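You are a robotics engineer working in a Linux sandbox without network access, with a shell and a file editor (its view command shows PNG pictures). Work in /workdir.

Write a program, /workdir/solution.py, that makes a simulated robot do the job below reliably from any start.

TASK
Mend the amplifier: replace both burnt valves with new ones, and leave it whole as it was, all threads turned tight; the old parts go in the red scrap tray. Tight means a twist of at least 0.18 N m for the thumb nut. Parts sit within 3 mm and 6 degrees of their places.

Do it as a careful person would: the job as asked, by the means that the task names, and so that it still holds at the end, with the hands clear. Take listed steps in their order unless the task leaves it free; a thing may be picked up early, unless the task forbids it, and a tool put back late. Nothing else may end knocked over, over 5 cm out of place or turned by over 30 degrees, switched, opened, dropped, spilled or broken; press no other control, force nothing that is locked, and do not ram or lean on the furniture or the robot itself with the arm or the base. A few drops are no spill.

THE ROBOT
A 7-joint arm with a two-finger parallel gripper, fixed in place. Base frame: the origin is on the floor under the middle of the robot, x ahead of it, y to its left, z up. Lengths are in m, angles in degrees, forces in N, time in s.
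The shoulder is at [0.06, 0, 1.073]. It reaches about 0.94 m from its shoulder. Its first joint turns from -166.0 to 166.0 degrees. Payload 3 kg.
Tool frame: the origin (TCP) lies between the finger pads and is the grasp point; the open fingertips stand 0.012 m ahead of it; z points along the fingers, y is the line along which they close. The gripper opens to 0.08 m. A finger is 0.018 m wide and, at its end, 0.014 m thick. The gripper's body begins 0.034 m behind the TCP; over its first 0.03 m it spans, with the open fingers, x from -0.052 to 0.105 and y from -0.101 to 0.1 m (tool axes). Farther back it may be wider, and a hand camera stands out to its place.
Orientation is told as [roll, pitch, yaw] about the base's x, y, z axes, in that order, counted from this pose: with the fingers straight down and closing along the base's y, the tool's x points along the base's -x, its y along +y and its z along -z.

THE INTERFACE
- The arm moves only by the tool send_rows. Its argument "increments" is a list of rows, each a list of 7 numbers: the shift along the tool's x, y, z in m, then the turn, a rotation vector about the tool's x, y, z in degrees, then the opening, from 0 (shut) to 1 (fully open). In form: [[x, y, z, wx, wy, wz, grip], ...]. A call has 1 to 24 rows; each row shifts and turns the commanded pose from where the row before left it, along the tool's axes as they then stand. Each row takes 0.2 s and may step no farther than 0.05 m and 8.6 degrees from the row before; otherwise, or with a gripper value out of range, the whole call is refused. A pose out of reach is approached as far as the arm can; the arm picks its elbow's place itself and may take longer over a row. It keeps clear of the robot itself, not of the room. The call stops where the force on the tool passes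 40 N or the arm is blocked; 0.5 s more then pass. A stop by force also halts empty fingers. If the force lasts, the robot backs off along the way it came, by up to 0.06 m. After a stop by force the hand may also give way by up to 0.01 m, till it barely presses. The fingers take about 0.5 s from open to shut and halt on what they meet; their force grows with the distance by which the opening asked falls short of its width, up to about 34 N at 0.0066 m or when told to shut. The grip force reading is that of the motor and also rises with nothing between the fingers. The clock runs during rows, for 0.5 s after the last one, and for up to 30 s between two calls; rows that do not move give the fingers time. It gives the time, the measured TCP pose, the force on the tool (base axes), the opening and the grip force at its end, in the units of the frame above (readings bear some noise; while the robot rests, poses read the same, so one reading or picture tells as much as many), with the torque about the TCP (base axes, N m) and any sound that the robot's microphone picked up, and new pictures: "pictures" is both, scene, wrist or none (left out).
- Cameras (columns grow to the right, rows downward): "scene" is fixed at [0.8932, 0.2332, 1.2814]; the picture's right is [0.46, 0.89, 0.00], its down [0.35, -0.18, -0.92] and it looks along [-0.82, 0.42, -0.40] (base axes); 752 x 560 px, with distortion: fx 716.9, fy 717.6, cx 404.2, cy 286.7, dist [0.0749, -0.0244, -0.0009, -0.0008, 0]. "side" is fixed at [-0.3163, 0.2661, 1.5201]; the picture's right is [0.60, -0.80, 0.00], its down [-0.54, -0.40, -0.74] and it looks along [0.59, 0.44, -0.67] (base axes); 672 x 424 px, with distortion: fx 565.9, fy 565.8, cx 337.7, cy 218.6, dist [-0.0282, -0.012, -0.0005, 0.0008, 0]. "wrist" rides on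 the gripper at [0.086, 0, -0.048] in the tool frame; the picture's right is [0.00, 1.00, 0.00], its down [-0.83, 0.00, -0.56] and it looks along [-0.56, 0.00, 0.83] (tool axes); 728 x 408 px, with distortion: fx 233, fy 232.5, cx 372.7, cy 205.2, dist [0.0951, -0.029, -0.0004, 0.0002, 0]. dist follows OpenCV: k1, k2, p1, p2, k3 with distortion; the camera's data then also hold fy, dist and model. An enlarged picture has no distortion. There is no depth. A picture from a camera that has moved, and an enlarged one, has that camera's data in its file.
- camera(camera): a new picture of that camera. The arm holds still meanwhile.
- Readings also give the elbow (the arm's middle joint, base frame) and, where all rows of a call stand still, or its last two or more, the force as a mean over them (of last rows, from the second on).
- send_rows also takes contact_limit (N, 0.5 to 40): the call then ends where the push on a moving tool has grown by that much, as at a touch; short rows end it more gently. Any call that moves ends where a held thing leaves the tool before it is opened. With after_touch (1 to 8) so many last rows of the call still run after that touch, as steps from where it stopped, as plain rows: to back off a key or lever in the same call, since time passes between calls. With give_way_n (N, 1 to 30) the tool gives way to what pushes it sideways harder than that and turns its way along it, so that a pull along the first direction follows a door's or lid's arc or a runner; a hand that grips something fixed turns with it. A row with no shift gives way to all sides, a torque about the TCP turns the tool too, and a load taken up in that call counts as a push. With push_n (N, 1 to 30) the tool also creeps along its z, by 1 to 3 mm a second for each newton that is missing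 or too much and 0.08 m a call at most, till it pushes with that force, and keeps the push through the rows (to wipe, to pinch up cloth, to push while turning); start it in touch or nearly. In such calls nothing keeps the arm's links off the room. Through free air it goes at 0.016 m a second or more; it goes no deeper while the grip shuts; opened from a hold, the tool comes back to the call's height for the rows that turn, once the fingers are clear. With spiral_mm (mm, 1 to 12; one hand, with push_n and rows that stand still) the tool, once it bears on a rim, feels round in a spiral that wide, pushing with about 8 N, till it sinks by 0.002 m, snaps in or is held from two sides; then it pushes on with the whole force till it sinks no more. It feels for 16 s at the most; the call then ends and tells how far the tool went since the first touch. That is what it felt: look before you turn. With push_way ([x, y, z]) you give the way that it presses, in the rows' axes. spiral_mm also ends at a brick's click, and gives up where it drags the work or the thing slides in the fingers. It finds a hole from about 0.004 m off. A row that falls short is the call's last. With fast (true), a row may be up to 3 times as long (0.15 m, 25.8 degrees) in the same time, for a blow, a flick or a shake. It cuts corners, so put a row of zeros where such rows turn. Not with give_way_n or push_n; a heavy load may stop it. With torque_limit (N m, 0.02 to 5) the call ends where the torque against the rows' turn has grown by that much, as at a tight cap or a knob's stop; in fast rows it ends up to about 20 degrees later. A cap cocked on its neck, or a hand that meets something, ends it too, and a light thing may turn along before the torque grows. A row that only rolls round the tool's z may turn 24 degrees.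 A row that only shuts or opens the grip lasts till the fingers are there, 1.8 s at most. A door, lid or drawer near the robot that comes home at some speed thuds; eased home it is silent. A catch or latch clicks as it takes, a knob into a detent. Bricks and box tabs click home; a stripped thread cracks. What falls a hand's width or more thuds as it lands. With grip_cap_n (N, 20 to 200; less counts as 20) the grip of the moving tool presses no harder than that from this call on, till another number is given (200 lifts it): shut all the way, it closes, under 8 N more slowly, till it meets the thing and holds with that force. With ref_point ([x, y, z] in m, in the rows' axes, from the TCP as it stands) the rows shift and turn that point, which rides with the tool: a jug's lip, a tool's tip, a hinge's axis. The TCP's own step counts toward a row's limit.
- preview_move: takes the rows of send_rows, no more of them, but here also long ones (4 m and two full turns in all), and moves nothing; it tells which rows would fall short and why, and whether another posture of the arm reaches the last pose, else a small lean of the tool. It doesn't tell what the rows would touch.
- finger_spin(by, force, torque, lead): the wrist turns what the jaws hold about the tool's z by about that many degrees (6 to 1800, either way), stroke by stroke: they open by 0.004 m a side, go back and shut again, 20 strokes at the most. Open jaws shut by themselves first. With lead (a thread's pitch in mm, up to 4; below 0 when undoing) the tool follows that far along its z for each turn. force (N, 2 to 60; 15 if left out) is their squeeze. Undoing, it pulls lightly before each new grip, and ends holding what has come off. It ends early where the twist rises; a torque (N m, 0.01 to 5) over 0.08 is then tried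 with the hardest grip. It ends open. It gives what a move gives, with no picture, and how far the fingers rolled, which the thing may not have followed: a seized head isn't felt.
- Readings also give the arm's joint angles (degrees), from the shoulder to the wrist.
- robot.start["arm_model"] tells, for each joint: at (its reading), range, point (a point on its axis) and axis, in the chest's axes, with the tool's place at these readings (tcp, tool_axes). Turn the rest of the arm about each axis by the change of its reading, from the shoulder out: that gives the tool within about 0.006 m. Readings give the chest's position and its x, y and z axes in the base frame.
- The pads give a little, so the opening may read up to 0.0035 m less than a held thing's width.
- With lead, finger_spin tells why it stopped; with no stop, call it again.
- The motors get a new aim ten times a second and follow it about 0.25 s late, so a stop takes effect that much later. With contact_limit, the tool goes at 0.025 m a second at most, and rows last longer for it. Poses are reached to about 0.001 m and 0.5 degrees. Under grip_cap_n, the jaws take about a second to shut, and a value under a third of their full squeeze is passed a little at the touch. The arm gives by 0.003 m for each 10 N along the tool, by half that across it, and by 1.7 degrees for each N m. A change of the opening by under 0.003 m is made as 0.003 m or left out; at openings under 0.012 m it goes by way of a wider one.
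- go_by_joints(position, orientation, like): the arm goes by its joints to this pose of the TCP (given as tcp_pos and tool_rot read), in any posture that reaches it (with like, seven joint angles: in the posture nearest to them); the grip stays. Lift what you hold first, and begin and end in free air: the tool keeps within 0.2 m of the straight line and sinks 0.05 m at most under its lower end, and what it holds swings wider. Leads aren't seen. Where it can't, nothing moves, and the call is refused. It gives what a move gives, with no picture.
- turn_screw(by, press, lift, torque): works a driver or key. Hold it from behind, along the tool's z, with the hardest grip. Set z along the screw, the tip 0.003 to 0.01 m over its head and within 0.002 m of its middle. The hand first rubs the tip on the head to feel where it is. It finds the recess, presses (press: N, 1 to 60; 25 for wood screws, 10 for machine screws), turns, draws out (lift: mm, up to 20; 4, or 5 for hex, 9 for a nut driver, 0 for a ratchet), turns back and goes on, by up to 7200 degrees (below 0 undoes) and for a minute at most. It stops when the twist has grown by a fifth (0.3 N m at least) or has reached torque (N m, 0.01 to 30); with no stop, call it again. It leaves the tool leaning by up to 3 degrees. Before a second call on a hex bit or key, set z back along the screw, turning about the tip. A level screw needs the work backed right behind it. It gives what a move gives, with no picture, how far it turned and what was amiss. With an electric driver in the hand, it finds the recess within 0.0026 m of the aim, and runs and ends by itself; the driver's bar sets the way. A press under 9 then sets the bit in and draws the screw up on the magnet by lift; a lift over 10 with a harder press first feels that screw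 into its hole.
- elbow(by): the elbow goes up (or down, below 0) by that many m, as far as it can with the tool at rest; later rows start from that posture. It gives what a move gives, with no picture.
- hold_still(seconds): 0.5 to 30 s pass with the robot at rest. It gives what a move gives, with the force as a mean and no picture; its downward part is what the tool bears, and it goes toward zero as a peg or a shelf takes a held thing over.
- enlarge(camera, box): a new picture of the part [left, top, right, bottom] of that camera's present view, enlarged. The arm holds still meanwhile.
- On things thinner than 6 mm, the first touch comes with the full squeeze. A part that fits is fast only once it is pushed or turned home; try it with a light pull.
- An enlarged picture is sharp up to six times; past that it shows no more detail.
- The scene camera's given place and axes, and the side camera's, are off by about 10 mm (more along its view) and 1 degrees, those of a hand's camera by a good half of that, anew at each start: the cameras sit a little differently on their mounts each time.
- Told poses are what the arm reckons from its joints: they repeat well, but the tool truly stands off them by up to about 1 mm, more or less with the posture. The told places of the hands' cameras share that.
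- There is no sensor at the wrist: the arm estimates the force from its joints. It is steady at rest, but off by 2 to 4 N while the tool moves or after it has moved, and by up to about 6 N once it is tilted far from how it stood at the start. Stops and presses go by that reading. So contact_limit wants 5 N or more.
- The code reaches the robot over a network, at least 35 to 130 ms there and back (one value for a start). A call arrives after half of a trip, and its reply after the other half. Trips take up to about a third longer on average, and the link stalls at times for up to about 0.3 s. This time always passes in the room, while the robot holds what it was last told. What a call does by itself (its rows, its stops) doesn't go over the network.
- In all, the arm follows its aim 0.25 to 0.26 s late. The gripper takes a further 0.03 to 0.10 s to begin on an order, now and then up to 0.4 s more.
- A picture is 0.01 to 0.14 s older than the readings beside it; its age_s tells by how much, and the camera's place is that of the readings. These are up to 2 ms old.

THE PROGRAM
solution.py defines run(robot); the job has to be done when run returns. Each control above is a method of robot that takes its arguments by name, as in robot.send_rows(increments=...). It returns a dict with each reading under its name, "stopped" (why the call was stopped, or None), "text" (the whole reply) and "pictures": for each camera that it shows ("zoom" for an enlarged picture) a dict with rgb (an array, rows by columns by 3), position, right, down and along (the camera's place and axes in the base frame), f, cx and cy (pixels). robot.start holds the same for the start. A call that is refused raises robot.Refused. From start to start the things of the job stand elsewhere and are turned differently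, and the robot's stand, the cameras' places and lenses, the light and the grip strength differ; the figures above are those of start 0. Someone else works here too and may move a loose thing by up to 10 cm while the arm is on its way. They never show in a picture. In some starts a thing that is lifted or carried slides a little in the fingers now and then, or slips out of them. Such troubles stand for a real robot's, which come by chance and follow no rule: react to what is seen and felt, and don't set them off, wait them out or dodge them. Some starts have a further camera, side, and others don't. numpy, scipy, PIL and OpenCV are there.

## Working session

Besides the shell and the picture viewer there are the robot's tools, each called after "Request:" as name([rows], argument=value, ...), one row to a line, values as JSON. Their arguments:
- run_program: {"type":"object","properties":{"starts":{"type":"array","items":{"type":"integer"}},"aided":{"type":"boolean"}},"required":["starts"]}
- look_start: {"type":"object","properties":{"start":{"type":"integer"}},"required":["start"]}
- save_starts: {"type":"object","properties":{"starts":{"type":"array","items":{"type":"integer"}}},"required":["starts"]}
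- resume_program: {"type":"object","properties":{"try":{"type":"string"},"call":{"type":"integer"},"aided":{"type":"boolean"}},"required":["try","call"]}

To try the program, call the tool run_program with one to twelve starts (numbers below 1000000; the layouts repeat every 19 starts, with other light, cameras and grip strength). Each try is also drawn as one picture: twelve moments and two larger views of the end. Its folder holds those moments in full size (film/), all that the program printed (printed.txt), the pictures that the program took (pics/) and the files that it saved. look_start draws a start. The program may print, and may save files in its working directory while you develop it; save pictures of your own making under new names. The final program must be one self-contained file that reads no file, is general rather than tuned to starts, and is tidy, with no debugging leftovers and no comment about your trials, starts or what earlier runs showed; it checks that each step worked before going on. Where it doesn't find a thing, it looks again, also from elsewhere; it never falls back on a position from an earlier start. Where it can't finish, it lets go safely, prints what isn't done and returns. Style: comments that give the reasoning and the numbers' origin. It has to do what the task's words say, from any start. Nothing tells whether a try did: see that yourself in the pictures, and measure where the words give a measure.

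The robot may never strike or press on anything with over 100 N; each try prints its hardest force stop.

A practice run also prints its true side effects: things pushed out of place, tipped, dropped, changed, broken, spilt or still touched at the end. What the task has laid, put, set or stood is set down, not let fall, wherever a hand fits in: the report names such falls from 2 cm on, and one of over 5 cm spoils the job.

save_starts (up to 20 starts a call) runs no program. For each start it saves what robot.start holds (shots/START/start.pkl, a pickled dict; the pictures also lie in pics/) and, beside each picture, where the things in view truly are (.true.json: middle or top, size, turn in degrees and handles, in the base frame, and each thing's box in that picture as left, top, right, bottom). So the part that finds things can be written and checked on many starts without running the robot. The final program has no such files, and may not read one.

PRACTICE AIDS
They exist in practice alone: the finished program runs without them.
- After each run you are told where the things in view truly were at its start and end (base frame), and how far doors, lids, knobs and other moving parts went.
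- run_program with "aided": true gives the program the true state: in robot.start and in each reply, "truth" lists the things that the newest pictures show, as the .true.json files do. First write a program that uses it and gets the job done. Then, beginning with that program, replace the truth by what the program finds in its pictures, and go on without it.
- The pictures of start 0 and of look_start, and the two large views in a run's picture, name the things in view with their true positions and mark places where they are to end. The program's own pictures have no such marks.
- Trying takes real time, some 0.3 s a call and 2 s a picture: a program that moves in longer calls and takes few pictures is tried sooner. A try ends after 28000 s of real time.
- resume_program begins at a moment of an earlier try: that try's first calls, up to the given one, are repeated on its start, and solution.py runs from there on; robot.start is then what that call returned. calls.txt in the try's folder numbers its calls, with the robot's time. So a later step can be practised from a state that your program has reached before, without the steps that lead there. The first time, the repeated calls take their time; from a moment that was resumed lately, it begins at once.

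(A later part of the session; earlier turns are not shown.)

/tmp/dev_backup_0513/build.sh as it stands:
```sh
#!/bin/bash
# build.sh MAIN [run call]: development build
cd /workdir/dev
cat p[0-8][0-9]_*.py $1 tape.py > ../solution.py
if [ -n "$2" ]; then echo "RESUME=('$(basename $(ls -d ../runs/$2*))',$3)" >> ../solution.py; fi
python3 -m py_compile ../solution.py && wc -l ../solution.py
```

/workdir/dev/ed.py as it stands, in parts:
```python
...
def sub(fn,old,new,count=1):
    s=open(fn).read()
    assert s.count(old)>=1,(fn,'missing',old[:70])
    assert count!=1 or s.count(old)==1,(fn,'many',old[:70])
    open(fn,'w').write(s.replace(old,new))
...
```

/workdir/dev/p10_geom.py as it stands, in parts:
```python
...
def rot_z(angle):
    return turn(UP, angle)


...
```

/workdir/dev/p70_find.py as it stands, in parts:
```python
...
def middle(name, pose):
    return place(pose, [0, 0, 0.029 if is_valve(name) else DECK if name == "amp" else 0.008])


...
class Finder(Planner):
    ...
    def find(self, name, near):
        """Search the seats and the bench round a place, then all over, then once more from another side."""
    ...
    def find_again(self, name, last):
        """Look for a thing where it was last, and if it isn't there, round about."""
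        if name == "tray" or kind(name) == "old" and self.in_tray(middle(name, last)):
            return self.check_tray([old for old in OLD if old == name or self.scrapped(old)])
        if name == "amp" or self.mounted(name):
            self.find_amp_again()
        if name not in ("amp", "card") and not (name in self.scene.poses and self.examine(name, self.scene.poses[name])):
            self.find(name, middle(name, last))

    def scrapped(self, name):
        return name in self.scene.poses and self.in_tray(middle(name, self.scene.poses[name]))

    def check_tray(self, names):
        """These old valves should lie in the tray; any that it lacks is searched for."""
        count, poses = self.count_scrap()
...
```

```bash
cd /workdir/dev; cat p40_things.py
```

```text
# ---------------------------------------------------------------------------------------------
# The things of the job, each in a frame of its own. Sizes were measured in enlarged pictures.
# ---------------------------------------------------------------------------------------------

BENCH_GUESS = 0.74      # the usual height of a workbench; the pictures then measure it
ORIGIN = np.zeros(3), np.eye(3)

# Amplifier: origin on the bench under the stud, x along the bar, y away from the front panel.
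DECK, SOCKET_TOP, POST_TOP, STUD_TOP = 0.054, 0.060, 0.130, 0.150
SOCKET_X = (-0.038, 0.038)
DECK_FRONT, DECK_BACK, DECK_HALF = -0.038, 0.122, 0.150
ARROW_TIP, ARROW_BASE, ARROW_HALF, ARROW_TOP = -0.0187, -0.0276, 0.005, 0.0546
# Bar and nut: origin in the middle of the underside.
BAR_HALF, BAR_THICKNESS, BAR_HOLE = (0.056, 0.016), 0.008, 0.0102
NUT_RADIUS, NUT_HEIGHT, NUT_FACE, NUT_HOLE = 0.013, 0.015, 0.0124, 0.0032
NUT_NECK, NECK_RADIUS, NUT_LEAN = 0.005, 0.0065, 42.0      # at that tilt it rests on both rims
NUT_SEAT = POST_TOP + BAR_THICKNESS
# Valve: origin in the underside of its base, z toward the dome, x toward the white mark.
BASE_RADIUS, BASE_HEIGHT, GLASS_RADIUS, VALVE_TOP = 0.016, 0.020, 0.0143, 0.072
PINS_RADIUS, PINS_LENGTH, SPIGOT_LENGTH = 0.010, 0.011, 0.014
DOME_CENTRE = VALVE_TOP - GLASS_RADIUS
# Holder and tray: origin in the middle of the underside, x along the long side.
HOLDER_HALF, HOLDER_HEIGHT, HOLDER_HOLE, HOLE_X = (0.065, 0.028), 0.024, 0.011, (-0.034, 0.034)
TRAY_HALF, TRAY_HEIGHT, TRAY_FLOOR, TRAY_WALL = (0.085, 0.0625), 0.032, 0.004, 0.004
# Instruction card: origin at the right end of its foot, leaning back along y.
CARD_WIDTH, CARD_LENGTH, CARD_LEAN = 0.42, 0.30, 20.0
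CLUTTER_HEIGHT = 0.040      # taken for other things on the bench; guitar parts stand up to 35 mm


def lifted(pose, z, x=0.0):
    return place(pose, [x, 0.0, z]), pose[1]


def amp_solids(pose):
    return [box(pose, [-DECK_HALF, DECK_FRONT, 0], [DECK_HALF, DECK_BACK, DECK]),
            box(pose, [-0.125, -0.056, 0.010], [0.045, DECK_FRONT, 0.040]),         # knobs
            box(pose, [-0.131, 0.074, DECK], [-0.068, 0.102, 0.106]),               # transformers: core, bells
            box(pose, [-0.126, 0.060, DECK], [-0.074, 0.116, 0.100]),
            box(pose, [0.059, 0.073, DECK], [0.139, 0.103, 0.120]),
            box(pose, [0.066, 0.056, DECK], [0.133, 0.120, 0.112]),
            cylinder(pose, 0.018, DECK, 0.106, 0.022, 0.092), cylinder(pose, 0.013, DECK, 0.105, -0.030, 0.095),
            cylinder(pose, 0.0052, DECK, POST_TOP), cylinder(pose, 0.0025, DECK, STUD_TOP),
            *[cylinder(pose, BASE_RADIUS, DECK, SOCKET_TOP, x) for x in SOCKET_X]]


def bar_solids(pose):
    return [box(pose, [-BAR_HALF[0], -BAR_HALF[1], 0], [*BAR_HALF, BAR_THICKNESS])]


def nut_solids(pose):
    return [cylinder(pose, NUT_RADIUS, NUT_NECK, NUT_HEIGHT), cylinder(pose, NECK_RADIUS, 0, NUT_NECK)]


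def valve_solids(pose):
    return [cylinder(pose, BASE_RADIUS, 0, BASE_HEIGHT), capsule(pose, GLASS_RADIUS, BASE_HEIGHT, DOME_CENTRE),
            cylinder(pose, PINS_RADIUS, -SPIGOT_LENGTH, 0)]


def holder_solids(pose):
    return [box(pose, [-HOLDER_HALF[0], -HOLDER_HALF[1], 0], [*HOLDER_HALF, HOLDER_HEIGHT])]


def tray_solids(pose):
    x, y = TRAY_HALF
    outside = box(pose, [-x, -y, 0], [x, y, TRAY_HEIGHT])
    inside = box(pose, [TRAY_WALL - x, TRAY_WALL - y, TRAY_FLOOR], [x - TRAY_WALL, y - TRAY_WALL, 1.0])
    return [lambda points: np.maximum(outside(points), -inside(points))]


def card_face(pose):
    return pose[0], pose[1] @ rot_x(-CARD_LEAN)


def card_solids(pose):
    return [box(card_face(pose), [-CARD_WIDTH, 0, -0.01], [0, 0.15, CARD_LENGTH])]


SOLIDS = dict(amp=amp_solids, bar=bar_solids, nut=nut_solids, old=valve_solids, new=valve_solids,
              holder=holder_solids, tray=tray_solids, card=card_solids)


def kind(name):
    return name.split()[0]


def prism(loop, height):
    return np.vstack([loop, loop + height * UP])


VALVE_SKIN = np.vstack([ring(r, z, count=12) for r, z in (
    (0.004, -SPIGOT_LENGTH), (PINS_RADIUS, -PINS_LENGTH), (BASE_RADIUS, 0), (BASE_RADIUS, 0.01),
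    (BASE_RADIUS, BASE_HEIGHT), (GLASS_RADIUS, 0.033), (GLASS_RADIUS, 0.045), (GLASS_RADIUS, DOME_CENTRE),
    (0.010, VALVE_TOP - 0.004), (0.003, VALVE_TOP))])
NUT_SKIN = np.vstack([ring(r, z, count=12) for r, z in ((NECK_RADIUS, 0), (NUT_RADIUS, NUT_NECK), (NUT_RADIUS, NUT_HEIGHT))])
SKINS = dict(old=VALVE_SKIN, new=VALVE_SKIN, nut=NUT_SKIN,
             bar=prism(subdivide(rounded_rectangle(*BAR_HALF, 0.002, 0), 0.008), BAR_THICKNESS),
             holder=prism(subdivide(rounded_rectangle(*HOLDER_HALF, 0.001, 0), 0.008), HOLDER_HEIGHT))


def deck_outlines(eye):
    arrows = [(np.array([[x, ARROW_TIP, ARROW_TOP], [x - ARROW_HALF, ARROW_BASE, ARROW_TOP],
                         [x + ARROW_HALF, ARROW_BASE, ARROW_TOP]]), REDDER) for x in SOCKET_X]
    deck = rounded_rectangle(DECK_HALF, (DECK_BACK - DECK_FRONT) / 2, 0.001, DECK) + [0, (DECK_BACK + DECK_FRONT) / 2, 0]
    return arrows + [(deck, None, lambda p: p[:, 1] < 0.04)]


def bar_outlines(eye):
    body = prism(rounded_rectangle(*BAR_HALF, 0.006, 0.0), BAR_THICKNESS)

    def near_rim(x):        # the far rim has the hole's own brown wall beside it, and no contrast
        return lambda p: np.sum((p - [x, 0, 0])[:, :2] * unit(eye - [x, 0, 0])[:2], 1) > -0.001

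    return [(silhouette(body, eye), None)] + [(ring(BAR_HOLE, BAR_THICKNESS, x), None, near_rim(x)) for x in SOCKET_X]


def nut_face_outlines(eye):
    return [(ring(NUT_FACE, NUT_HEIGHT), YELLOWER), (ring(NUT_HOLE, NUT_HEIGHT), -YELLOWER)]


def nut_outlines(eye):
    """Head and neck where they stand out against the background, and the hole unless seen at a slant."""
    def beside(solid):
        return lambda p: solid(p + np.linspace(-0.02, 0.02, 21)[:, None, None] * unit(eye - p)).min(0) > 0.0005

    head, neck = nut_solids(ORIGIN)
    return [(silhouette(prism(ring(NUT_RADIUS, NUT_NECK), NUT_HEIGHT - NUT_NECK), eye), -GREYER, beside(neck)),
            (silhouette(prism(ring(NECK_RADIUS, 0.0), NUT_NECK), eye), -GREYER, beside(head)),
            (ring(NUT_HOLE, NUT_HEIGHT * (eye[2] > 0)), DARKER, lambda p: np.abs(unit(eye - p)[:, 2]) > 0.4)]


def whole_amp_outlines(eye):
    """The amplifier with its bar and nut on."""
    outlines = deck_outlines(eye)
    for part, z in ((bar_outlines, POST_TOP), (nut_face_outlines, NUT_SEAT)):
        for loop, contrast, *keep in part(eye - z * UP):
            outlines.append((loop + z * UP, contrast, *keep))
    return outlines


def assembled_solids(pose):
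    valves = [valve_solids(lifted(pose, SOCKET_TOP, x)) for x in SOCKET_X]
    return (amp_solids(pose) + valves[0] + valves[1] + bar_solids(lifted(pose, POST_TOP))
            + nut_solids(lifted(pose, NUT_SEAT)))


def valve_outlines(eye):
    """The black base and spigot. The glass hardly shows, and its dome is a mirror."""
    base = silhouette(prism(ring(BASE_RADIUS, 0.0), BASE_HEIGHT), eye)
    spigot = silhouette(np.vstack([ring(0.004, 0.0), ring(0.004, 0.002 - SPIGOT_LENGTH),
                                   ring(0.002, -SPIGOT_LENGTH)]), eye)
    return [(base, DARKER), (spigot, DARKER, lambda p: (p[:, 2] < -0.007) & (eye[2] < 0.04))]


def upright_outlines(eye):
    """A standing valve. Seen this steeply, its base mirrors the wood, but its shoulder stays grey."""
    toward = unit(eye[:2])
    base = silhouette(prism(ring(BASE_RADIUS, 0.0), BASE_HEIGHT), eye)
    return [(ring(BASE_RADIUS, BASE_HEIGHT), GREYER, lambda p: p[:, :2] @ toward > -0.006),
            (base, DARKER, lambda p: p[:, 2] < BASE_HEIGHT / 2)]


def find_mark(view, pose, solids):
    """How clearly the white mark shows at each degree round a valve's base; NaN where it can't be seen.

    The mark is 12 degrees wide. Blue sets it off best from the black base and the wood that it mirrors.
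    """
    points = place(pose, np.stack([ring(BASE_RADIUS, z, count=360) for z in np.linspace(0.005, 0.015, 7)]))
    colours, seen = view.read(view.project(points))
    seen &= view.sees(points.reshape(-1, 3), solids, margin=0.001).reshape(seen.shape)
    seen &= np.abs(wrap(np.arange(360) - heading(local(pose, view.pose()[0])))) < 75
    blue = np.sum(np.log(colours[..., 2] + 20) * seen, 0) / np.where(seen.sum(0) >= 3, seen.sum(0), np.nan)

    def mean(first, last):
        return np.mean([np.roll(blue, -k) for k in range(first, last + 1)], 0)

    return mean(-6, 6) - np.maximum(mean(-15, -9), mean(9, 15))


def holder_outlines(eye):
    top = rounded_rectangle(*HOLDER_HALF, 0.0005, HOLDER_HEIGHT)
    return [(top, None)] + [(ring(HOLDER_HOLE, HOLDER_HEIGHT, x), DARKER) for x in HOLE_X]


def tray_outlines(eye):
    return [(silhouette(prism(rounded_rectangle(*TRAY_HALF, 0.012, 0.0), TRAY_HEIGHT), eye), REDDER)]


def card_outlines(eye):
    corners = [[0, 0, 0], [0, 0, CARD_LENGTH], [-CARD_WIDTH, 0, CARD_LENGTH], [-CARD_WIDTH, 0, 0]]
    return [(place(card_face(ORIGIN), corners), GREYER, lambda p: p[:, 2] < 0.05)]


def frame_round(half_x, half_y, gap, width):
    inner = within(-half_x - gap, half_x + gap, -half_y - gap, half_y + gap)
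    outer = within(-half_x - gap - width, half_x + gap + width, -half_y - gap - width, half_y + gap + width)
    return lambda x, y: outer(x, y) & ~inner(x, y)


def amp_pattern(colours):
    """Its two red arrows on the grey deck."""
    def arrow(x0, r0, r1):
        return lambda x, y: around(r0, r1, x0)(x, y - (ARROW_TIP + 2 * ARROW_BASE) / 3)

    return lambda mean, yaw: np.minimum(*(mean(colours.red, arrow(x, 0, 0.003)) - mean(colours.red, arrow(x, 0.008, 0.012))
                                          for x in SOCKET_X))


def bar_pattern(colours):
    """A brown strip with a hole at either end."""
    def holes(x, y):
        return np.hypot(np.abs(x) - SOCKET_X[1], y) < 0.007

    def body(x, y):
        return (within(-0.053, 0.053, -0.014, 0.014)(x, y) & (np.hypot(x, y) > 0.018)
                & (np.hypot(np.abs(x) - SOCKET_X[1], y) > 0.011))

    rim = frame_round(*BAR_HALF, 0.006, 0.008)
    return lambda mean, yaw: mean(colours.brown, body) - mean(colours.brown, rim) - mean(colours.brown, holes) / 2


def nut_pattern(colours):
    return lambda mean, yaw: mean(colours.brass, around(0.004, 0.011)) - mean(colours.brass, around(0.018, 0.026))


def tray_pattern(colours):
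    inside, rim = frame_round(*TRAY_HALF, -0.016, 0.014), frame_round(*TRAY_HALF, 0.003, 0.014)
    return lambda mean, yaw: mean(colours.red, inside) - mean(colours.red, rim)


def burnt_pattern(colours):
    """A lying old valve: a black base, brown glass and a dome gone white."""
    black, brown = colours.grey * colours.dark, (1 - colours.grey) * (1 - colours.red) * colours.seen
    return lambda mean, yaw: np.minimum.reduce([mean(black, within(0.002, 0.018, -0.010, 0.010)),
                                                mean(brown, within(0.026, 0.054, -0.009, 0.009)),
                                                mean(colours.grey * (1 - black), within(0.063, 0.070, -0.006, 0.006))])


def valve_pattern(colours):
    """A lying new valve: a black base and a darkish core, with little of the kind round them."""
    stuff = (1 - colours.wood) * (1 - colours.brown) * (1 - colours.red) * (1 - colours.pale) * colours.seen
    black = colours.grey * colours.dark
    rim = frame_round(0.040, BASE_RADIUS, 0.005, 0.008)

    def score(mean, yaw):
        body = np.minimum(mean(black, within(0.002, 0.018, -0.012, 0.012)), mean(stuff, within(0.022, 0.064, -0.008, 0.008)))
        return body - mean(stuff, lambda x, y: rim(x - 0.030, y))
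    return score


def holder_pattern(colours):
    """Wood on wood: it shows by its straight edges and its two holes, dark or with a valve in them."""
    gy, gx = np.gradient(cv2.GaussianBlur(colours.light, (0, 0), 0.7))
    strength, normal = ramp(np.hypot(gx, gy), 0.015, 0.06) * colours.seen, np.arctan2(gy, gx)
    light = np.clip(colours.light - colours.wood_light, -0.7, 0.3)
    x1, y1 = HOLDER_HALF

    def score(mean, yaw):
        ends = strength * np.cos(2 * (normal - np.radians(yaw)))
        edges = (mean(ends, lambda x, y: within(x1 - 0.002, x1 + 0.002, -y1, y1)(np.abs(x), y))
                 - 2 * mean(ends, lambda x, y: within(-x1, x1, y1 - 0.002, y1 + 0.002)(x, np.abs(y)))) / 3
        holes = [mean(light, around(0.014, 0.020, x)) - mean(light, around(0, 0.009, x)) for x in HOLE_X]
        return (edges + sum(np.clip(hole, 0, 0.4) for hole in holes)) * mean(colours.wood, within(-x1, x1, -y1, y1))
    return score


def card_pattern(colours):
    """The right end of its foot: white behind, bench in front and beside."""
    white = colours.grey * (1 - colours.dark)
    return lambda mean, yaw: (np.minimum(mean(white, within(-0.06, -0.002, 0.002, 0.012)), mean(white, within(-0.012, -0.002, 0.002, 0.03)))
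                              - mean(white, within(-0.06, 0.0, -0.014, -0.002)) - mean(white, within(0.004, 0.024, -0.01, 0.012)))


LYING = rot_y(90.0)     # a valve on its side, dome toward x
# For each kind: pattern, its height over the thing's foot, its radius, the yaws to try, outlines.
LOOKS = dict(amp=(amp_pattern, ARROW_TOP, 0.06, range(-45, 46, 3), deck_outlines),
             bar=(bar_pattern, BAR_THICKNESS, 0.08, range(0, 180, 6), bar_outlines),
             nut=(nut_pattern, NUT_HEIGHT, 0.03, [0], nut_outlines),
             tray=(tray_pattern, TRAY_HEIGHT, 0.135, range(0, 180, 5), tray_outlines),
             holder=(holder_pattern, HOLDER_HEIGHT, 0.076, range(0, 180, 3), holder_outlines),
             card=(card_pattern, 0.0, 0.065, range(-9, 10, 3), card_outlines),
             new=(valve_pattern, BASE_RADIUS, 0.09, range(0, 360, 8), valve_outlines),
             old=(burnt_pattern, BASE_RADIUS, 0.09, range(0, 360, 8), valve_outlines))


def spot(sort, view, ground, half, solids=(), count=1):
    """Likely poses of a kind of thing that rests on the level pose ground, within half of its origin."""
    pattern, height, radius, yaws, _ = LOOKS[sort]
    cell = 0.002 if sort != "tray" else 0.003
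    reach_x, reach_y = np.broadcast_to(half, 2) + radius
    points = plane(ground, (-reach_x, reach_x), (-reach_y, reach_y), height, cell)
    rgb, seen = view.read_plane(points)
    if solids:
        coarse = points[::3, ::3]
        visible = view.sees(coarse.reshape(-1, 3) + 0.002 * UP, solids).reshape(coarse.shape[:2])
        seen &= np.kron(visible, np.ones((3, 3), bool))[:seen.shape[0], :seen.shape[1]]
    found = []
    for score, point, yaw in search(points, cell, radius, pattern(Colours(rgb, seen)), yaws, count):
        R = ground[1] @ rot_z(yaw)
        found.append((score, (point, R @ LYING) if sort in ("new", "old") else (point - height * UP, R)))
    return found


def spot_tray(view):
    """Rough place of the largest red patch that is as large as the tray, or None."""
    red = cv2.morphologyEx(np.uint8(Colours(cv2.blur(view.rgb, (3, 3)), view.open > 0).red > 0.5),
                           cv2.MORPH_OPEN, np.ones((3, 3), np.uint8))
    count, _, stats, centres = cv2.connectedComponentsWithStats(red)
    for k in sorted(range(1, count), key=lambda k: -stats[k, cv2.CC_STAT_AREA]):
        point = view.hit(centres[k], BENCH_GUESS + TRAY_HEIGHT / 2)
        area = stats[k, cv2.CC_STAT_AREA] * (local(view.pose(), point)[2] / view.f[0]) ** 2
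        if 0.002 < area < 0.05 and np.hypot(*point[:2]) < 1.1:
            return point
    return None


def spot_amp(view, near, shoulder):
    """Rough pose of the amplifier, from the bar on top of it; its front faces the robot."""
    score, (p, R) = spot("bar", view, (near * [1, 1, 0] + (BENCH_GUESS + POST_TOP) * UP, np.eye(3)), 0.47)[0]
    if score < 0.55:
        return None
    return p - POST_TOP * UP, R if R[:, 1] @ (p - shoulder) > 0 else R @ rot_z(180)


def sight_on_nut(views, amp):
    """Shift the amplifier, and the camera on its mount, till all views see the brass nut in one place."""
    seat = lifted(amp, NUT_SEAT)
    top = seat[0] + NUT_HEIGHT * UP
    pixels = [view.project(spot("nut", view, seat, 0.035)[0][1][0] + NUT_HEIGHT * UP) for view in views]
    sigma = np.array([0.02, 0.02, 0.001, *MOUNT_DOUBT])

    def misses(x):
        shift, mount = np.split(x * sigma, [3])
        return np.concatenate([x] + [(view.project(top + shift, mount) - pixel) / view.scale(top) / 0.002
                                     for view, pixel in zip(views, pixels)])

    shift, mount = np.split(optimize.least_squares(misses, np.zeros(9), loss="soft_l1").x * sigma, [3])
    views[0].mount += mount
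    return amp[0] + shift, amp[1]


def map_bench(views, ground, solids):
    """Returns the y of the bench's front edge, and a solid for all that is not bare bench behind it.

    What the known solids hide in every view counts as bare; what no view covers, as taken.
    """
    cell, corner = 0.005, np.array([-0.40, -0.45])
    points = plane(ground, (corner[0], 0.75), (corner[1], 0.35), 0.0, cell)
    bare, hidden, covered = (np.zeros(points.shape[:2], bool) for _ in range(3))
    for view in views:
        colours = Colours(*view.read_plane(points))
        visible = view.sees(points.reshape(-1, 3), solids, margin=0.005).reshape(bare.shape)
        bare |= visible & (colours.wood > 0.5)
        covered |= visible & colours.seen
        hidden |= ~visible
    taken = ndimage.binary_opening(~bare & (covered | ~hidden), np.ones((2, 2)))
    taken |= ndimage.binary_closing(taken, np.ones((5, 5)))
    # The floor and the bench's legs can have its colour, but only in loose patches and narrow tongues.
    parts, _ = ndimage.label(~taken)
    row, column = np.int32(-corner[::-1] / cell)
    taken = parts != parts[row, column]
    edge = int(np.median(np.argmin(taken[:, column - 30:column + 40], axis=0)))
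    taken[:edge + 2] = False
    apart = cell * (ndimage.distance_transform_edt(~taken) - ndimage.distance_transform_edt(taken) + taken - 0.5)

    def distance(points):
        p = local(ground, points)
        at = np.moveaxis((p[..., 1::-1] - corner[::-1]) / cell, -1, 0)
        beside = ndimage.map_coordinates(apart, at, order=1, mode="nearest")
        return overshoot(np.stack([beside, p[..., 2] - CLUTTER_HEIGHT], -1))
    return corner[1] + cell * edge, distance
```

```bash
cd /workdir/dev; cat ed.py; python3 - <<'E'
from ed import sub
sub('p70_find.py','''            self.find(name, middle(name, last))

    def scrapped''','''            self.find(name, middle(name, last))
            # The bar and the holder look alike either way round; the lesser turn is the likelier one.
            p, R = self.scene.poses[name]
            if name in ("bar", "holder") and R[:, 0] @ last[1][:, 0] < 0:
                self.scene.poses[name] = p, R @ rot_z(180)

    def scrapped''')
E
grep -l -i crack ../runs/*/log.txt; grep -h '^twists' ../runs/*/log.txt | awk '{print $NF}' | tr -d ']' | sort -n | tr '\n' ' '; ./build.sh main.py; awk 'length>120{print FILENAME": "FNR": "length}' p*.py | wc -l
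```

```text
import re,sys
def sub(fn,old,new,count=1):
    s=open(fn).read()
    assert s.count(old)>=1,(fn,'missing',old[:70])
    assert count!=1 or s.count(old)==1,(fn,'many',old[:70])
    open(fn,'w').write(s.replace(old,new))
def between(fn,a,b,new):
    s=open(fn).read(); i=s.index(a); j=s.index(b,i+1) if b else len(s)
    assert s.count(a)==1,(fn,'many',a)
    open(fn,'w').write(s[:i]+new+s[j:])
0.32 0.36 0.42 0.42 0.42 0.45 0.46 0.49 0.5 0.5 0.53 0.55 0.55 0.58 0.61 2549 ../solution.py
39
```

Request:
run_program(starts=[200,201,202,203,204,205,206,207,208,209])

```text
start 200: the program ran to its end; ended at 845 s after 277 calls; force stops 0; side effects: none; picture: runs/035_start200/film.png
truly, at the start (base frame, m): retainer bar middle [0.685, 0.34, 0.874], turned -90.0 degrees; power valve middle [0.789, 0.104, 0.755], turned -10.0 degrees; power valve middle [0.73, 0.015, 0.755], turned -94.0 degrees; thumb nut middle [0.685, 0.34, 0.885], turned -90.0 degrees; burnt valve middle [0.685, 0.378, 0.829], turned -90.0 degrees; burnt valve middle [0.685, 0.302, 0.829], turned -90.0 degrees; red scrap tray top [0.581, 0.05, 0.744], turned 91.0 degrees; switch tip middle [0.536, -0.2, 0.756], turned -90.0 degrees; switch nut middle [0.536, -0.156, 0.758], turned -90.0 degrees; switch washer middle [0.536, -0.104, 0.756], turned -90.0 degrees; small pickup ring middle [0.587, -0.15, 0.757], turned 0.0 degrees; large pickup ring middle [0.655, -0.15, 0.757], turned 0.0 degrees; parts board middle [0.667, -0.15, 0.749], turned -90.0 degrees; bridge pickup middle [0.725, -0.15, 0.761], turned 0.0 degrees; scrap tray middle [0.581, 0.05, 0.756], turned -89.0 degrees
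truly, at the end (base frame, m): retainer bar middle [0.684, 0.34, 0.874], turned -90.0 degrees; power valve middle [0.685, 0.302, 0.829], turned -91.0 degrees; power valve middle [0.685, 0.378, 0.829], turned -92.0 degrees; thumb nut middle [0.685, 0.34, 0.885], turned -67.0 degrees; burnt valve middle [0.561, 0.069, 0.76], turned -180.0 degrees; burnt valve middle [0.584, 0.008, 0.76], turned 55.0 degrees; red scrap tray top [0.581, 0.05, 0.744], turned 91.0 degrees; scrap tray middle [0.581, 0.05, 0.756], turned -89.0 degrees; valve holder middle [0.698, 0.109, 0.752], turned -92.0 degrees; switch washer middle [0.536, -0.104, 0.756], turned -90.0 degrees; small pickup ring middle [0.587, -0.15, 0.757], turned 0.0 degrees; switch nut middle [0.536, -0.156, 0.758], turned -90.0 degrees; large pickup ring middle [0.655, -0.15, 0.757], turned 0.0 degrees; parts board middle [0.667, -0.15, 0.749], turned -90.0 degrees; bridge pickup middle [0.725, -0.15, 0.761], turned 0.0 degrees; switch tip middle [0.536, -0.2, 0.756], turned -90.0 degrees
nut: it slipped out of the fingers
The amplifier is mended.

start 201: the program ran to its end; ended at 1535 s after 751 calls; force stops 0; side effects: none; picture: runs/035_start201/film.png
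truly, at the start (base frame, m): retainer bar middle [0.032, 0.725, 0.874], turned -45.0 degrees; power valve middle [0.376, 0.544, 0.755], turned -70.0 degrees; power valve middle [0.327, 0.47, 0.756], turned 14.0 degrees; thumb nut middle [0.032, 0.725, 0.885], turned -45.0 degrees; burnt valve middle [0.005, 0.752, 0.829], turned -45.0 degrees; burnt valve middle [0.059, 0.698, 0.829], turned -45.0 degrees; red scrap tray top [0.147, 0.46, 0.744], turned 145.0 degrees; bridge pickup middle [0.407, 0.407, 0.761], turned 45.0 degrees; large pickup ring middle [0.357, 0.357, 0.757], turned 45.0 degrees; neck pickup middle [0.452, 0.452, 0.761], turned 45.0 degrees; valve holder middle [0.263, 0.567, 0.752], turned -45.0 degrees; parts board middle [0.366, 0.366, 0.749], turned -45.0 degrees; small pickup ring middle [0.309, 0.309, 0.757], turned 45.0 degrees; switch washer middle [0.24, 0.305, 0.756], turned -45.0 degrees; switch nut middle [0.277, 0.269, 0.758], turned -45.0 degrees; scrap tray middle [0.147, 0.46, 0.756], turned -35.0 degrees
truly, at the end (base frame, m): retainer bar middle [-0.165, 0.675, 0.744], turned -45.0 degrees; power valve middle [0.059, 0.698, 0.829], turned -45.0 degrees; power valve middle [0.005, 0.751, 0.829], turned -45.0 degrees; thumb nut middle [-0.081, 0.675, 0.747], turned -57.0 degrees; burnt valve middle [0.112, 0.478, 0.76], turned -37.0 degrees; burnt valve middle [0.183, 0.433, 0.76], turned -8.0 degrees; red scrap tray top [0.147, 0.46, 0.744], turned 145.0 degrees; amplifier chassis middle [0.056, 0.749, 0.815], turned -45.0 degrees; scrap tray middle [0.147, 0.46, 0.756], turned -35.0 degrees; duster middle [-0.131, 1.066, 0.757], its own corners [[-0.219, 1.062, 0.741], [-0.186, 1.0, 0.75], [-0.037, 1.133, 0.741],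 [-0.152, 1.149, 0.742]], 26% lying open; valve holder middle [0.263, 0.567, 0.752], turned -45.0 degrees
amp: it does not seem to be where it was
amp: it does not seem to be where it was
amp: it does not seem to be where it was
amp: it does not seem to be where it was
amp: it does not seem to be where it was
amp: it does not seem to be where it was
amp: it does not seem to be where it was
amp: it does not seem to be where it was
amp: it does not seem to be where it was
Giving up: too many steps went wrong.
Not done: the bar is not on; the nut is not back on tight

start 202: the program ran to its end; ended at 1022 s after 337 calls; force stops 0; side effects: none; picture: runs/035_start202/film.png
truly, at the start (base frame, m): retainer bar middle [0.492, 0.407, 0.874], turned -45.0 degrees; power valve middle [0.742, 0.295, 0.755], turned -146.0 degrees; power valve middle [0.762, 0.17, 0.756], turned 77.0 degrees; thumb nut middle [0.491, 0.407, 0.885], turned -45.0 degrees; burnt valve middle [0.465, 0.433, 0.829], turned -45.0 degrees; burnt valve middle [0.518, 0.38, 0.829], turned -45.0 degrees; red scrap tray top [0.608, 0.115, 0.744], turned 142.0 degrees; amplifier chassis middle [0.516, 0.431, 0.815], turned -45.0 degrees; scrap tray middle [0.608, 0.115, 0.756], turned -38.0 degrees
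truly, at the end (base frame, m): retainer bar middle [0.491, 0.407, 0.874], turned -45.0 degrees; power valve middle [0.464, 0.433, 0.829], turned -46.0 degrees; power valve middle [0.518, 0.38, 0.829], turned -45.0 degrees; thumb nut middle [0.491, 0.407, 0.885], turned -35.0 degrees; burnt valve middle [0.583, 0.141, 0.76], turned 145.0 degrees; burnt valve middle [0.646, 0.096, 0.76], turned -36.0 degrees; red scrap tray top [0.608, 0.115, 0.744], turned 142.0 degrees; scrap tray middle [0.608, 0.115, 0.756], turned -38.0 degrees; switch washer middle [0.7, -0.013, 0.756], turned -45.0 degrees; valve holder middle [0.724, 0.249, 0.752], turned -45.0 degrees; switch nut middle [0.737, -0.05, 0.758], turned -45.0 degrees; small pickup ring middle [0.769, -0.009, 0.757], turned 45.0 degrees; large pickup ring middle [0.817, 0.039, 0.757], turned 45.0 degrees; parts board middle [0.825, 0.047, 0.749], turned -45.0 degrees; switch tip middle [0.768, -0.081, 0.756], turned -45.0 degrees; bridge pickup middle [0.866, 0.088, 0.761], turned 45.0 degrees
nut: it slipped out of the fingers
new 1: it slipped out of the fingers
The amplifier is mended.

start 203: the program ran to its end; ended at 871 s after 272 calls; force stops 0; side effects: none; picture: runs/035_start203/film.png
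truly, at the start (base frame, m): retainer bar middle [0.315, 0.513, 0.874], turned -45.0 degrees; power valve middle [0.623, 0.362, 0.761], turned -2.0 degrees; power valve middle [0.505, 0.333, 0.755], turned 36.0 degrees; thumb nut middle [0.315, 0.513, 0.885], turned -45.0 degrees; burnt valve middle [0.288, 0.54, 0.829], turned -45.0 degrees; burnt valve middle [0.342, 0.486, 0.829], turned -45.0 degrees; red scrap tray top [0.426, 0.249, 0.744], turned 138.0 degrees; amplifier chassis middle [0.339, 0.537, 0.815], turned -45.0 degrees; leaflet middle [0.539, 0.611, 0.882], turned -44.0 degrees; scrap tray middle [0.426, 0.249, 0.756], turned -42.0 degrees; valve holder middle [0.52, 0.383, 0.752], turned -44.0 degrees
truly, at the end (base frame, m): retainer bar middle [0.314, 0.513, 0.874], turned -45.0 degrees; power valve middle [0.341, 0.486, 0.829], turned -45.0 degrees; power valve middle [0.288, 0.539, 0.829], turned -45.0 degrees; thumb nut middle [0.315, 0.512, 0.885], turned -100.0 degrees; burnt valve middle [0.397, 0.248, 0.76], turned -135.0 degrees; burnt valve middle [0.46, 0.226, 0.76], turned 110.0 degrees; red scrap tray top [0.426, 0.249, 0.744], turned 138.0 degrees; scrap tray middle [0.426, 0.249, 0.756], turned -42.0 degrees; switch washer middle [0.523, 0.093, 0.756], turned -45.0 degrees; valve holder middle [0.519, 0.383, 0.752], turned -45.0 degrees; small pickup ring middle [0.592, 0.097, 0.757], turned 45.0 degrees; switch nut middle [0.56, 0.057, 0.758], turned -45.0 degrees; large pickup ring middle [0.64, 0.145, 0.757], turned 45.0 degrees; parts board middle [0.648, 0.153, 0.749], turned -45.0 degrees; bridge pickup middle [0.689, 0.194, 0.761], turned 45.0 degrees; switch tip middle [0.591, 0.025, 0.756], turned -45.0 degrees
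The amplifier is mended.

start 204: the program ran to its end; ended at 869 s after 278 calls; force stops 0; side effects: none; picture: runs/035_start204/film.png
truly, at the start (base frame, m): retainer bar middle [0.492, 0.548, 0.874], turned -45.0 degrees; power valve middle [0.69, 0.366, 0.755], turned 26.0 degrees; power valve middle [0.791, 0.442, 0.756], turned 43.0 degrees; thumb nut middle [0.491, 0.548, 0.885], turned -45.0 degrees; burnt valve middle [0.465, 0.575, 0.829], turned -45.0 degrees; burnt valve middle [0.518, 0.521, 0.829], turned -45.0 degrees; red scrap tray top [0.617, 0.292, 0.744], turned 133.0 degrees; amplifier chassis middle [0.516, 0.573, 0.815], turned -45.0 degrees
truly, at the end (base frame, m): retainer bar middle [0.491, 0.548, 0.874], turned -45.0 degrees; power valve middle [0.518, 0.521, 0.829], turned -45.0 degrees; power valve middle [0.464, 0.575, 0.829], turned -44.0 degrees; thumb nut middle [0.491, 0.548, 0.885], turned -103.0 degrees; burnt valve middle [0.648, 0.267, 0.76], turned -49.0 degrees; burnt valve middle [0.591, 0.32, 0.76], turned -90.0 degrees; red scrap tray top [0.617, 0.292, 0.744], turned 133.0 degrees; scrap tray middle [0.617, 0.292, 0.756], turned -47.0 degrees; valve holder middle [0.704, 0.423, 0.752], turned -38.0 degrees; switch washer middle [0.7, 0.129, 0.756], turned -45.0 degrees; small pickup ring middle [0.769, 0.132, 0.757], turned 45.0 degrees; large pickup ring middle [0.817, 0.18, 0.757], turned 45.0 degrees; switch nut middle [0.737, 0.092, 0.758], turned -45.0 degrees; parts board middle [0.825, 0.189, 0.749], turned -45.0 degrees; bridge pickup middle [0.866, 0.23, 0.761], turned 45.0 degrees; switch tip middle [0.768, 0.061, 0.756], turned -45.0 degrees
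The amplifier is mended.

start 205: the program ran to its end; ended at 1002 s after 339 calls; force stops 0; side effects: none; picture: runs/035_start205/film.png
truly, at the start (base frame, m): retainer bar middle [0.173, 0.725, 0.874], turned -45.0 degrees; power valve middle [0.393, 0.609, 0.755], turned -140.0 degrees; power valve middle [0.438, 0.546, 0.756], turned 125.0 degrees; thumb nut middle [0.173, 0.725, 0.885], turned -45.0 degrees; burnt valve middle [0.146, 0.752, 0.829], turned -45.0 degrees; burnt valve middle [0.2, 0.698, 0.829], turned -45.0 degrees; red scrap tray top [0.278, 0.45, 0.744], turned 134.0 degrees
truly, at the end (base frame, m): retainer bar middle [0.173, 0.724, 0.874], turned -45.0 degrees; power valve middle [0.2, 0.698, 0.829], turned -45.0 degrees; power valve middle [0.146, 0.751, 0.829], turned -45.0 degrees; thumb nut middle [0.173, 0.724, 0.885], turned 137.0 degrees; burnt valve middle [0.248, 0.477, 0.76], turned -48.0 degrees; burnt valve middle [0.311, 0.421, 0.76], turned 8.0 degrees; red scrap tray top [0.278, 0.45, 0.744], turned 134.0 degrees; scrap tray middle [0.278, 0.45, 0.756], turned -46.0 degrees; valve holder middle [0.358, 0.575, 0.752], turned -42.0 degrees; switch washer middle [0.382, 0.305, 0.756], turned -45.0 degrees; small pickup ring middle [0.45, 0.309, 0.757], turned 45.0 degrees; switch nut middle [0.419, 0.269, 0.758], turned -45.0 degrees; large pickup ring middle [0.499, 0.357, 0.757], turned 45.0 degrees; parts board middle [0.507, 0.366, 0.749], turned -45.0 degrees; bridge pickup middle [0.548, 0.407, 0.761], turned 45.0 degrees; switch tip middle [0.45, 0.238, 0.756], turned -45.0 degrees
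nut: the jaws did not shut to its width
The amplifier is mended.

start 206: the program ran to its end; ended at 886 s after 278 calls; force stops 0; side effects: none; picture: runs/035_start206/film.png
truly, at the start (base frame, m): retainer bar middle [0.456, 0.513, 0.874], turned -45.0 degrees; power valve middle [0.676, 0.294, 0.755], turned -146.0 degrees; power valve middle [0.757, 0.295, 0.755], turned -4.0 degrees; thumb nut middle [0.456, 0.513, 0.885], turned -45.0 degrees; burnt valve middle [0.429, 0.54, 0.829], turned -45.0 degrees; burnt valve middle [0.483, 0.486, 0.829], turned -45.0 degrees; red scrap tray top [0.573, 0.239, 0.744], turned 126.0 degrees
truly, at the end (base frame, m): retainer bar middle [0.457, 0.512, 0.874], turned -45.0 degrees; power valve middle [0.429, 0.539, 0.829], turned -44.0 degrees; power valve middle [0.483, 0.486, 0.829], turned -45.0 degrees; thumb nut middle [0.456, 0.512, 0.885], turned -81.0 degrees; burnt valve middle [0.599, 0.208, 0.76], turned -56.0 degrees; burnt valve middle [0.552, 0.281, 0.76], turned -7.0 degrees; red scrap tray top [0.573, 0.239, 0.744], turned 126.0 degrees; scrap tray middle [0.573, 0.239, 0.756], turned -54.0 degrees; switch washer middle [0.655, 0.112, 0.756], turned -46.0 degrees; small pickup ring middle [0.723, 0.114, 0.757], turned 44.0 degrees; valve holder middle [0.683, 0.374, 0.752], turned -46.0 degrees; switch nut middle [0.69, 0.075, 0.758], turned -46.0 degrees; large pickup ring middle [0.772, 0.161, 0.757], turned 44.0 degrees; parts board middle [0.781, 0.17, 0.749], turned -46.0 degrees; switch tip middle [0.721, 0.043, 0.756], turned -46.0 degrees; bridge pickup middle [0.823, 0.21, 0.761], turned 44.0 degrees
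The amplifier is mended.

start 207: the program ran to its end; ended at 889 s after 288 calls; force stops 0; side effects: none; picture: runs/035_start207/film.png
truly, at the start (base frame, m): retainer bar middle [0.244, 0.513, 0.874], turned -45.0 degrees; power valve middle [0.547, 0.352, 0.756], turned -159.0 degrees; power valve middle [0.533, 0.286, 0.756], turned 107.0 degrees; thumb nut middle [0.244, 0.513, 0.885], turned -45.0 degrees; burnt valve middle [0.217, 0.54, 0.829], turned -45.0 degrees; burnt valve middle [0.271, 0.486, 0.829], turned -45.0 degrees; red scrap tray top [0.362, 0.249, 0.744], turned 148.0 degrees; switch washer middle [0.453, 0.093, 0.756], turned -45.0 degrees; switch nut middle [0.489, 0.057, 0.758], turned -45.0 degrees; small pickup ring middle [0.521, 0.097, 0.757], turned 45.0 degrees; switch tip middle [0.52, 0.025, 0.756], turned -45.0 degrees; scrap tray middle [0.362, 0.249, 0.756], turned -32.0 degrees; large pickup ring middle [0.569, 0.145, 0.757], turned 45.0 degrees; parts board middle [0.578, 0.153, 0.749], turned -45.0 degrees; bridge pickup middle [0.619, 0.194, 0.761], turned 45.0 degrees; valve holder middle [0.47, 0.347, 0.752], turned -46.0 degrees
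truly, at the end (base frame, m): retainer bar middle [0.244, 0.512, 0.874], turned -45.0 degrees; power valve middle [0.217, 0.539, 0.829], turned -45.0 degrees; power valve middle [0.271, 0.486, 0.829], turned -45.0 degrees; thumb nut middle [0.244, 0.513, 0.885], turned 175.0 degrees; burnt valve middle [0.338, 0.246, 0.759], turned -122.0 degrees; burnt valve middle [0.396, 0.225, 0.76], turned 135.0 degrees; red scrap tray top [0.362, 0.249, 0.744], turned 148.0 degrees; scrap tray middle [0.362, 0.249, 0.756], turned -32.0 degrees; valve holder middle [0.47, 0.347, 0.752], turned -46.0 degrees; switch washer middle [0.453, 0.093, 0.756], turned -45.0 degrees; small pickup ring middle [0.521, 0.097, 0.757], turned 45.0 degrees; large pickup ring middle [0.569, 0.145, 0.757], turned 45.0 degrees; switch nut middle [0.489, 0.057, 0.758], turned -45.0 degrees; parts board middle [0.578, 0.153, 0.749], turned -45.0 degrees; bridge pickup middle [0.619, 0.194, 0.761], turned 45.0 degrees; switch tip middle [0.52, 0.025, 0.756], turned -45.0 degrees
nut: it does not seem to be where it was
The amplifier is mended.

start 208: the program ran to its end; ended at 965 s after 316 calls; force stops 0; side effects: none; picture: runs/035_start208/film.png
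truly, at the start (base frame, m): retainer bar middle [0.562, 0.548, 0.874], turned -45.0 degrees; power valve middle [0.819, 0.386, 0.756], turned -159.0 degrees; power valve middle [0.546, 0.44, 0.755], turned -64.0 degrees; thumb nut middle [0.562, 0.548, 0.885], turned -45.0 degrees; burnt valve middle [0.535, 0.575, 0.829], turned -45.0 degrees; burnt valve middle [0.589, 0.521, 0.829], turned -45.0 degrees; red scrap tray top [0.704, 0.261, 0.744], turned 138.0 degrees
truly, at the end (base frame, m): retainer bar middle [0.562, 0.548, 0.874], turned -45.0 degrees; power valve middle [0.535, 0.575, 0.829], turned -43.0 degrees; power valve middle [0.589, 0.521, 0.829], turned -45.0 degrees; thumb nut middle [0.562, 0.548, 0.885], turned -97.0 degrees; burnt valve middle [0.732, 0.261, 0.76], turned 46.0 degrees; burnt valve middle [0.669, 0.266, 0.76], turned 50.0 degrees; red scrap tray top [0.704, 0.261, 0.744], turned 138.0 degrees; scrap tray middle [0.704, 0.261, 0.756], turned -42.0 degrees; valve holder middle [0.817, 0.327, 0.752], turned -41.0 degrees; switch washer middle [0.771, 0.129, 0.756], turned -45.0 degrees; small pickup ring middle [0.839, 0.132, 0.757], turned 45.0 degrees; large pickup ring middle [0.887, 0.18, 0.757], turned 45.0 degrees; parts board middle [0.896, 0.189, 0.749], turned -45.0 degrees; switch nut middle [0.808, 0.092, 0.758], turned -45.0 degrees; bridge pickup middle [0.937, 0.23, 0.761], turned 45.0 degrees; switch tip middle [0.839, 0.061, 0.756], turned -45.0 degrees
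amp: it does not seem to be where it was
The amplifier is mended.

start 209: the program ran to its end; ended at 1114 s after 391 calls; force stops 0; side effects: none; picture: runs/035_start209/film.png
truly, at the start (base frame, m): retainer bar middle [0.06, 0.685, 0.874], turned 0.0 degrees; power valve middle [0.316, 0.687, 0.755], turned 76.0 degrees; power valve middle [0.37, 0.802, 0.755], turned 82.0 degrees; thumb nut middle [0.06, 0.685, 0.885], turned 0.0 degrees; burnt valve middle [0.022, 0.685, 0.829], turned 0.0 degrees; burnt valve middle [0.098, 0.685, 0.829], turned 0.0 degrees; red scrap tray top [0.327, 0.574, 0.744], turned 173.0 degrees; scrap tray middle [0.327, 0.574, 0.756], turned -7.0 degrees
truly, at the end (base frame, m): retainer bar middle [0.061, 0.684, 0.874], turned 0.0 degrees; power valve middle [0.098, 0.685, 0.829], turned 0.0 degrees; power valve middle [0.022, 0.685, 0.829], turned 0.0 degrees; thumb nut middle [0.06, 0.685, 0.885], turned -51.0 degrees; burnt valve middle [0.368, 0.564, 0.76], turned -10.0 degrees; burnt valve middle [0.284, 0.583, 0.76], turned 40.0 degrees; red scrap tray top [0.327, 0.574, 0.744], turned 173.0 degrees; scrap tray middle [0.327, 0.574, 0.756], turned -7.0 degrees; valve holder middle [0.336, 0.737, 0.752], turned 0.0 degrees; switch washer middle [0.504, 0.536, 0.756], turned 0.0 degrees; small pickup ring middle [0.55, 0.587, 0.757], turned 90.0 degrees; switch nut middle [0.556, 0.536, 0.758], turned 0.0 degrees; large pickup ring middle [0.55, 0.655, 0.757], turned 90.0 degrees; parts board middle [0.55, 0.667, 0.749], turned 0.0 degrees; amplifier chassis middle [0.06, 0.72, 0.815], turned 0.0 degrees; bridge pickup middle [0.55, 0.725, 0.761], turned 90.0 degrees
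bar: it slipped out of the fingers
new 1: it slipped out of the fingers
amp: the bar does not go down onto its post
The amplifier is mended.
```

```bash
cd /workdir/dev; W=170 ./lg 035_start201 | grep -v '^@[0-9]* lower' | grep -E 'confirm amp|amp again|MISHAP|PLAN bar|examine bar|calibrate' | head -40; echo; for s in 200 202 203 204 205 206 207 208 209; do echo $s $(grep 'confirm amp' ../runs/035_start$s/log.txt | awk '{print $3, $4,$5}' | sed 's/\(\.[0-9][0-9]\)[0-9]*/\1/g'); done
```

```text
@14 calibrate [0.0325,0.725,0.7396] -45.0 0.9187 [0.0015,-0.0015,-0.007,0.0453,0.4249,-0.4891]
@19 calibrate [0.0325,0.725,0.74] -44.964 0.9317 [0.0014,-0.0014,-0.0073,0.0224,0.4485,-0.5137]
@73 PLAN bar 2.3242 [0.0,0.0,13.8] [0.0,0.0,-1.0] 32.0 goal [-104.7912,-175.677,8.0]
@88 examine bar 0.9924 [-104.2013,-174.9526,7.7128] 0.1692
@162 confirm amp 0.9776 [-0.0316,-0.367,0.1697] 0.0015
@220 confirm amp 0.7561 [0.3724,-0.5348,-0.4271] 0.0276
@231 PLAN bar 0.9828 [0.0,0.0,13.8] [0.0,0.0,-1.0] 32.0 goal [0.0,0.0,138.0]
@239 confirm amp 0.5369 [-0.132,-0.5752,-0.0019] 0.1013
@248 amp again 0.735 [-9.3709,-9.7808,0.1576] [0.0008,0.0008,0.1447]
@252 examine bar 0.9533 [-0.3574,0.4251,137.5434] -0.4226
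@252 PLAN bar 3.9031 [0.0,0.0,13.8] [0.0,0.0,-1.0] 32.0 goal [-104.7974,-175.677,8.0]
@266 examine bar 0.9814 [-104.9801,-174.7163,7.8461] 0.4527
@266 PLAN bar 2.6118 [0.0,0.0,13.8] [0.0,0.0,-1.0] 32.0 goal [0.2813,-13.5425,138.0]
@274 confirm amp 0.164 [0.5405,1.7019,0.0012] 0.4462
@274 MISHAP amp: it does not seem to be where it was
@278 amp again 0.9455 [9.3706,9.5283,-0.0207] [0.004,0.0011,-0.0582]
@287 examine bar 0.9876 [-104.5657,-174.6022,7.8144] 0.2622
@287 PLAN bar 0.9021 [0.0,0.0,13.8] [0.0,0.0,-1.0] 32.0 goal [0.1782,-0.1788,138.0]
@295 confirm amp 0.5483 [0.0148,-0.3464,-0.0001] 0.0274
@302 amp again 0.7096 [-9.1013,-9.3818,0.1957] [0.0001,0.0014,0.0342]
@306 examine bar 0.9596 [0.507,0.5186,137.6119] 0.1299
@306 PLAN bar 3.847 [0.0,0.0,13.8] [0.0,0.0,-1.0] 32.0 goal [-104.7964,-175.677,8.0]
@320 examine bar 0.9827 [-103.7326,-174.965,7.8096] 0.0772
@320 PLAN bar 2.5531 [0.0,0.0,13.8] [0.0,0.0,-1.0] 32.0 goal [0.3684,-13.2485,138.0]
@328 confirm amp 0.2148 [1.541,1.2464,-0.001] 0.781
@328 MISHAP amp: it does not seem to be where it was
@332 amp again 0.9442 [8.7221,9.4107,-0.0408] [0.0037,0.0009,-0.0382]
@341 examine bar 0.9869 [-105.7212,-174.9223,7.8417] 0.4073
@341 PLAN bar 0.8754 [0.0,0.0,13.8] [0.0,0.0,-1.0] 32.0 goal [-0.1105,-0.4263,138.0]
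@349 confirm amp 0.5009 [0.5511,-0.1395,-0.0058] -0.012
@356 amp again 0.725 [-8.6411,-9.4088,0.198] [0.0038,0.0015,0.0195]
@360 examine bar 0.9475 [0.0422,0.151,137.5955] 0.1947
@360 PLAN bar 3.8294 [0.0,0.0,13.8] [0.0,0.0,-1.0] 32.0 goal [-104.7956,-175.677,8.0]
@374 examine bar 0.9892 [-103.4633,-168.5394,7.776] 0.3509
@374 PLAN bar 2.9822 [0.0,0.0,13.8] [0.0,0.0,-1.0] 32.0 goal [0.4243,-13.1898,138.0]
@382 confirm amp 0.2089 [0.9894,1.8871,0.0007] 0.5032
@382 MISHAP amp: it does not seem to be where it was
@386 amp again 0.9478 [8.8162,9.0185,0.2645] [-0.0009,-0.0022,-0.0066]
@395 examine bar 0.9879 [-104.8599,-175.1849,7.9112] 0.3152
@395 PLAN bar 0.8092 [0.0,0.0,13.8] [0.0,0.0,-1.0] 32.0 goal [0.2892,-0.5787,138.0]

200 0.88 [-0.08, 0.56, 0.98 [-0.15, -0.61, 0.47 [-0.15, -0.59,
202 0.95 [0.03, 0.01, 0.91 [0.08, 0.25, 0.52 [0.06, -0.21,
203 0.91 [0.25, 0.04, 0.97 [0.56, 0.04, 0.56 [0.29, -0.42,
204 0.99 [0.29, -0.00, 0.96 [0.12, 0.23, 0.49 [0.01, 0.39,
205 0.93 [0.36, -0.17, 0.97 [0.40, -1.10, 0.65 [0.59, -0.83,
206 0.96 [-0.14, -0.29, 0.98 [0.16, -0.41, 0.55 [-0.16, 0.23,
207 0.71 [-0.17, -0.18, 0.80 [-0.41, -0.15, 0.46 [-0.50, 0.27,
208 0.91 [2.02, -1.83, 0.97 [0.38, -0.18, 0.95 [0.12, 0.12, 0.50 [0.44, -0.02,
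209 0.97 [-0.34, -0.17, 0.96 [0.04, -0.25, 0.51 [-0.10, -0.64, 0.54 [0.36, -0.09,
```

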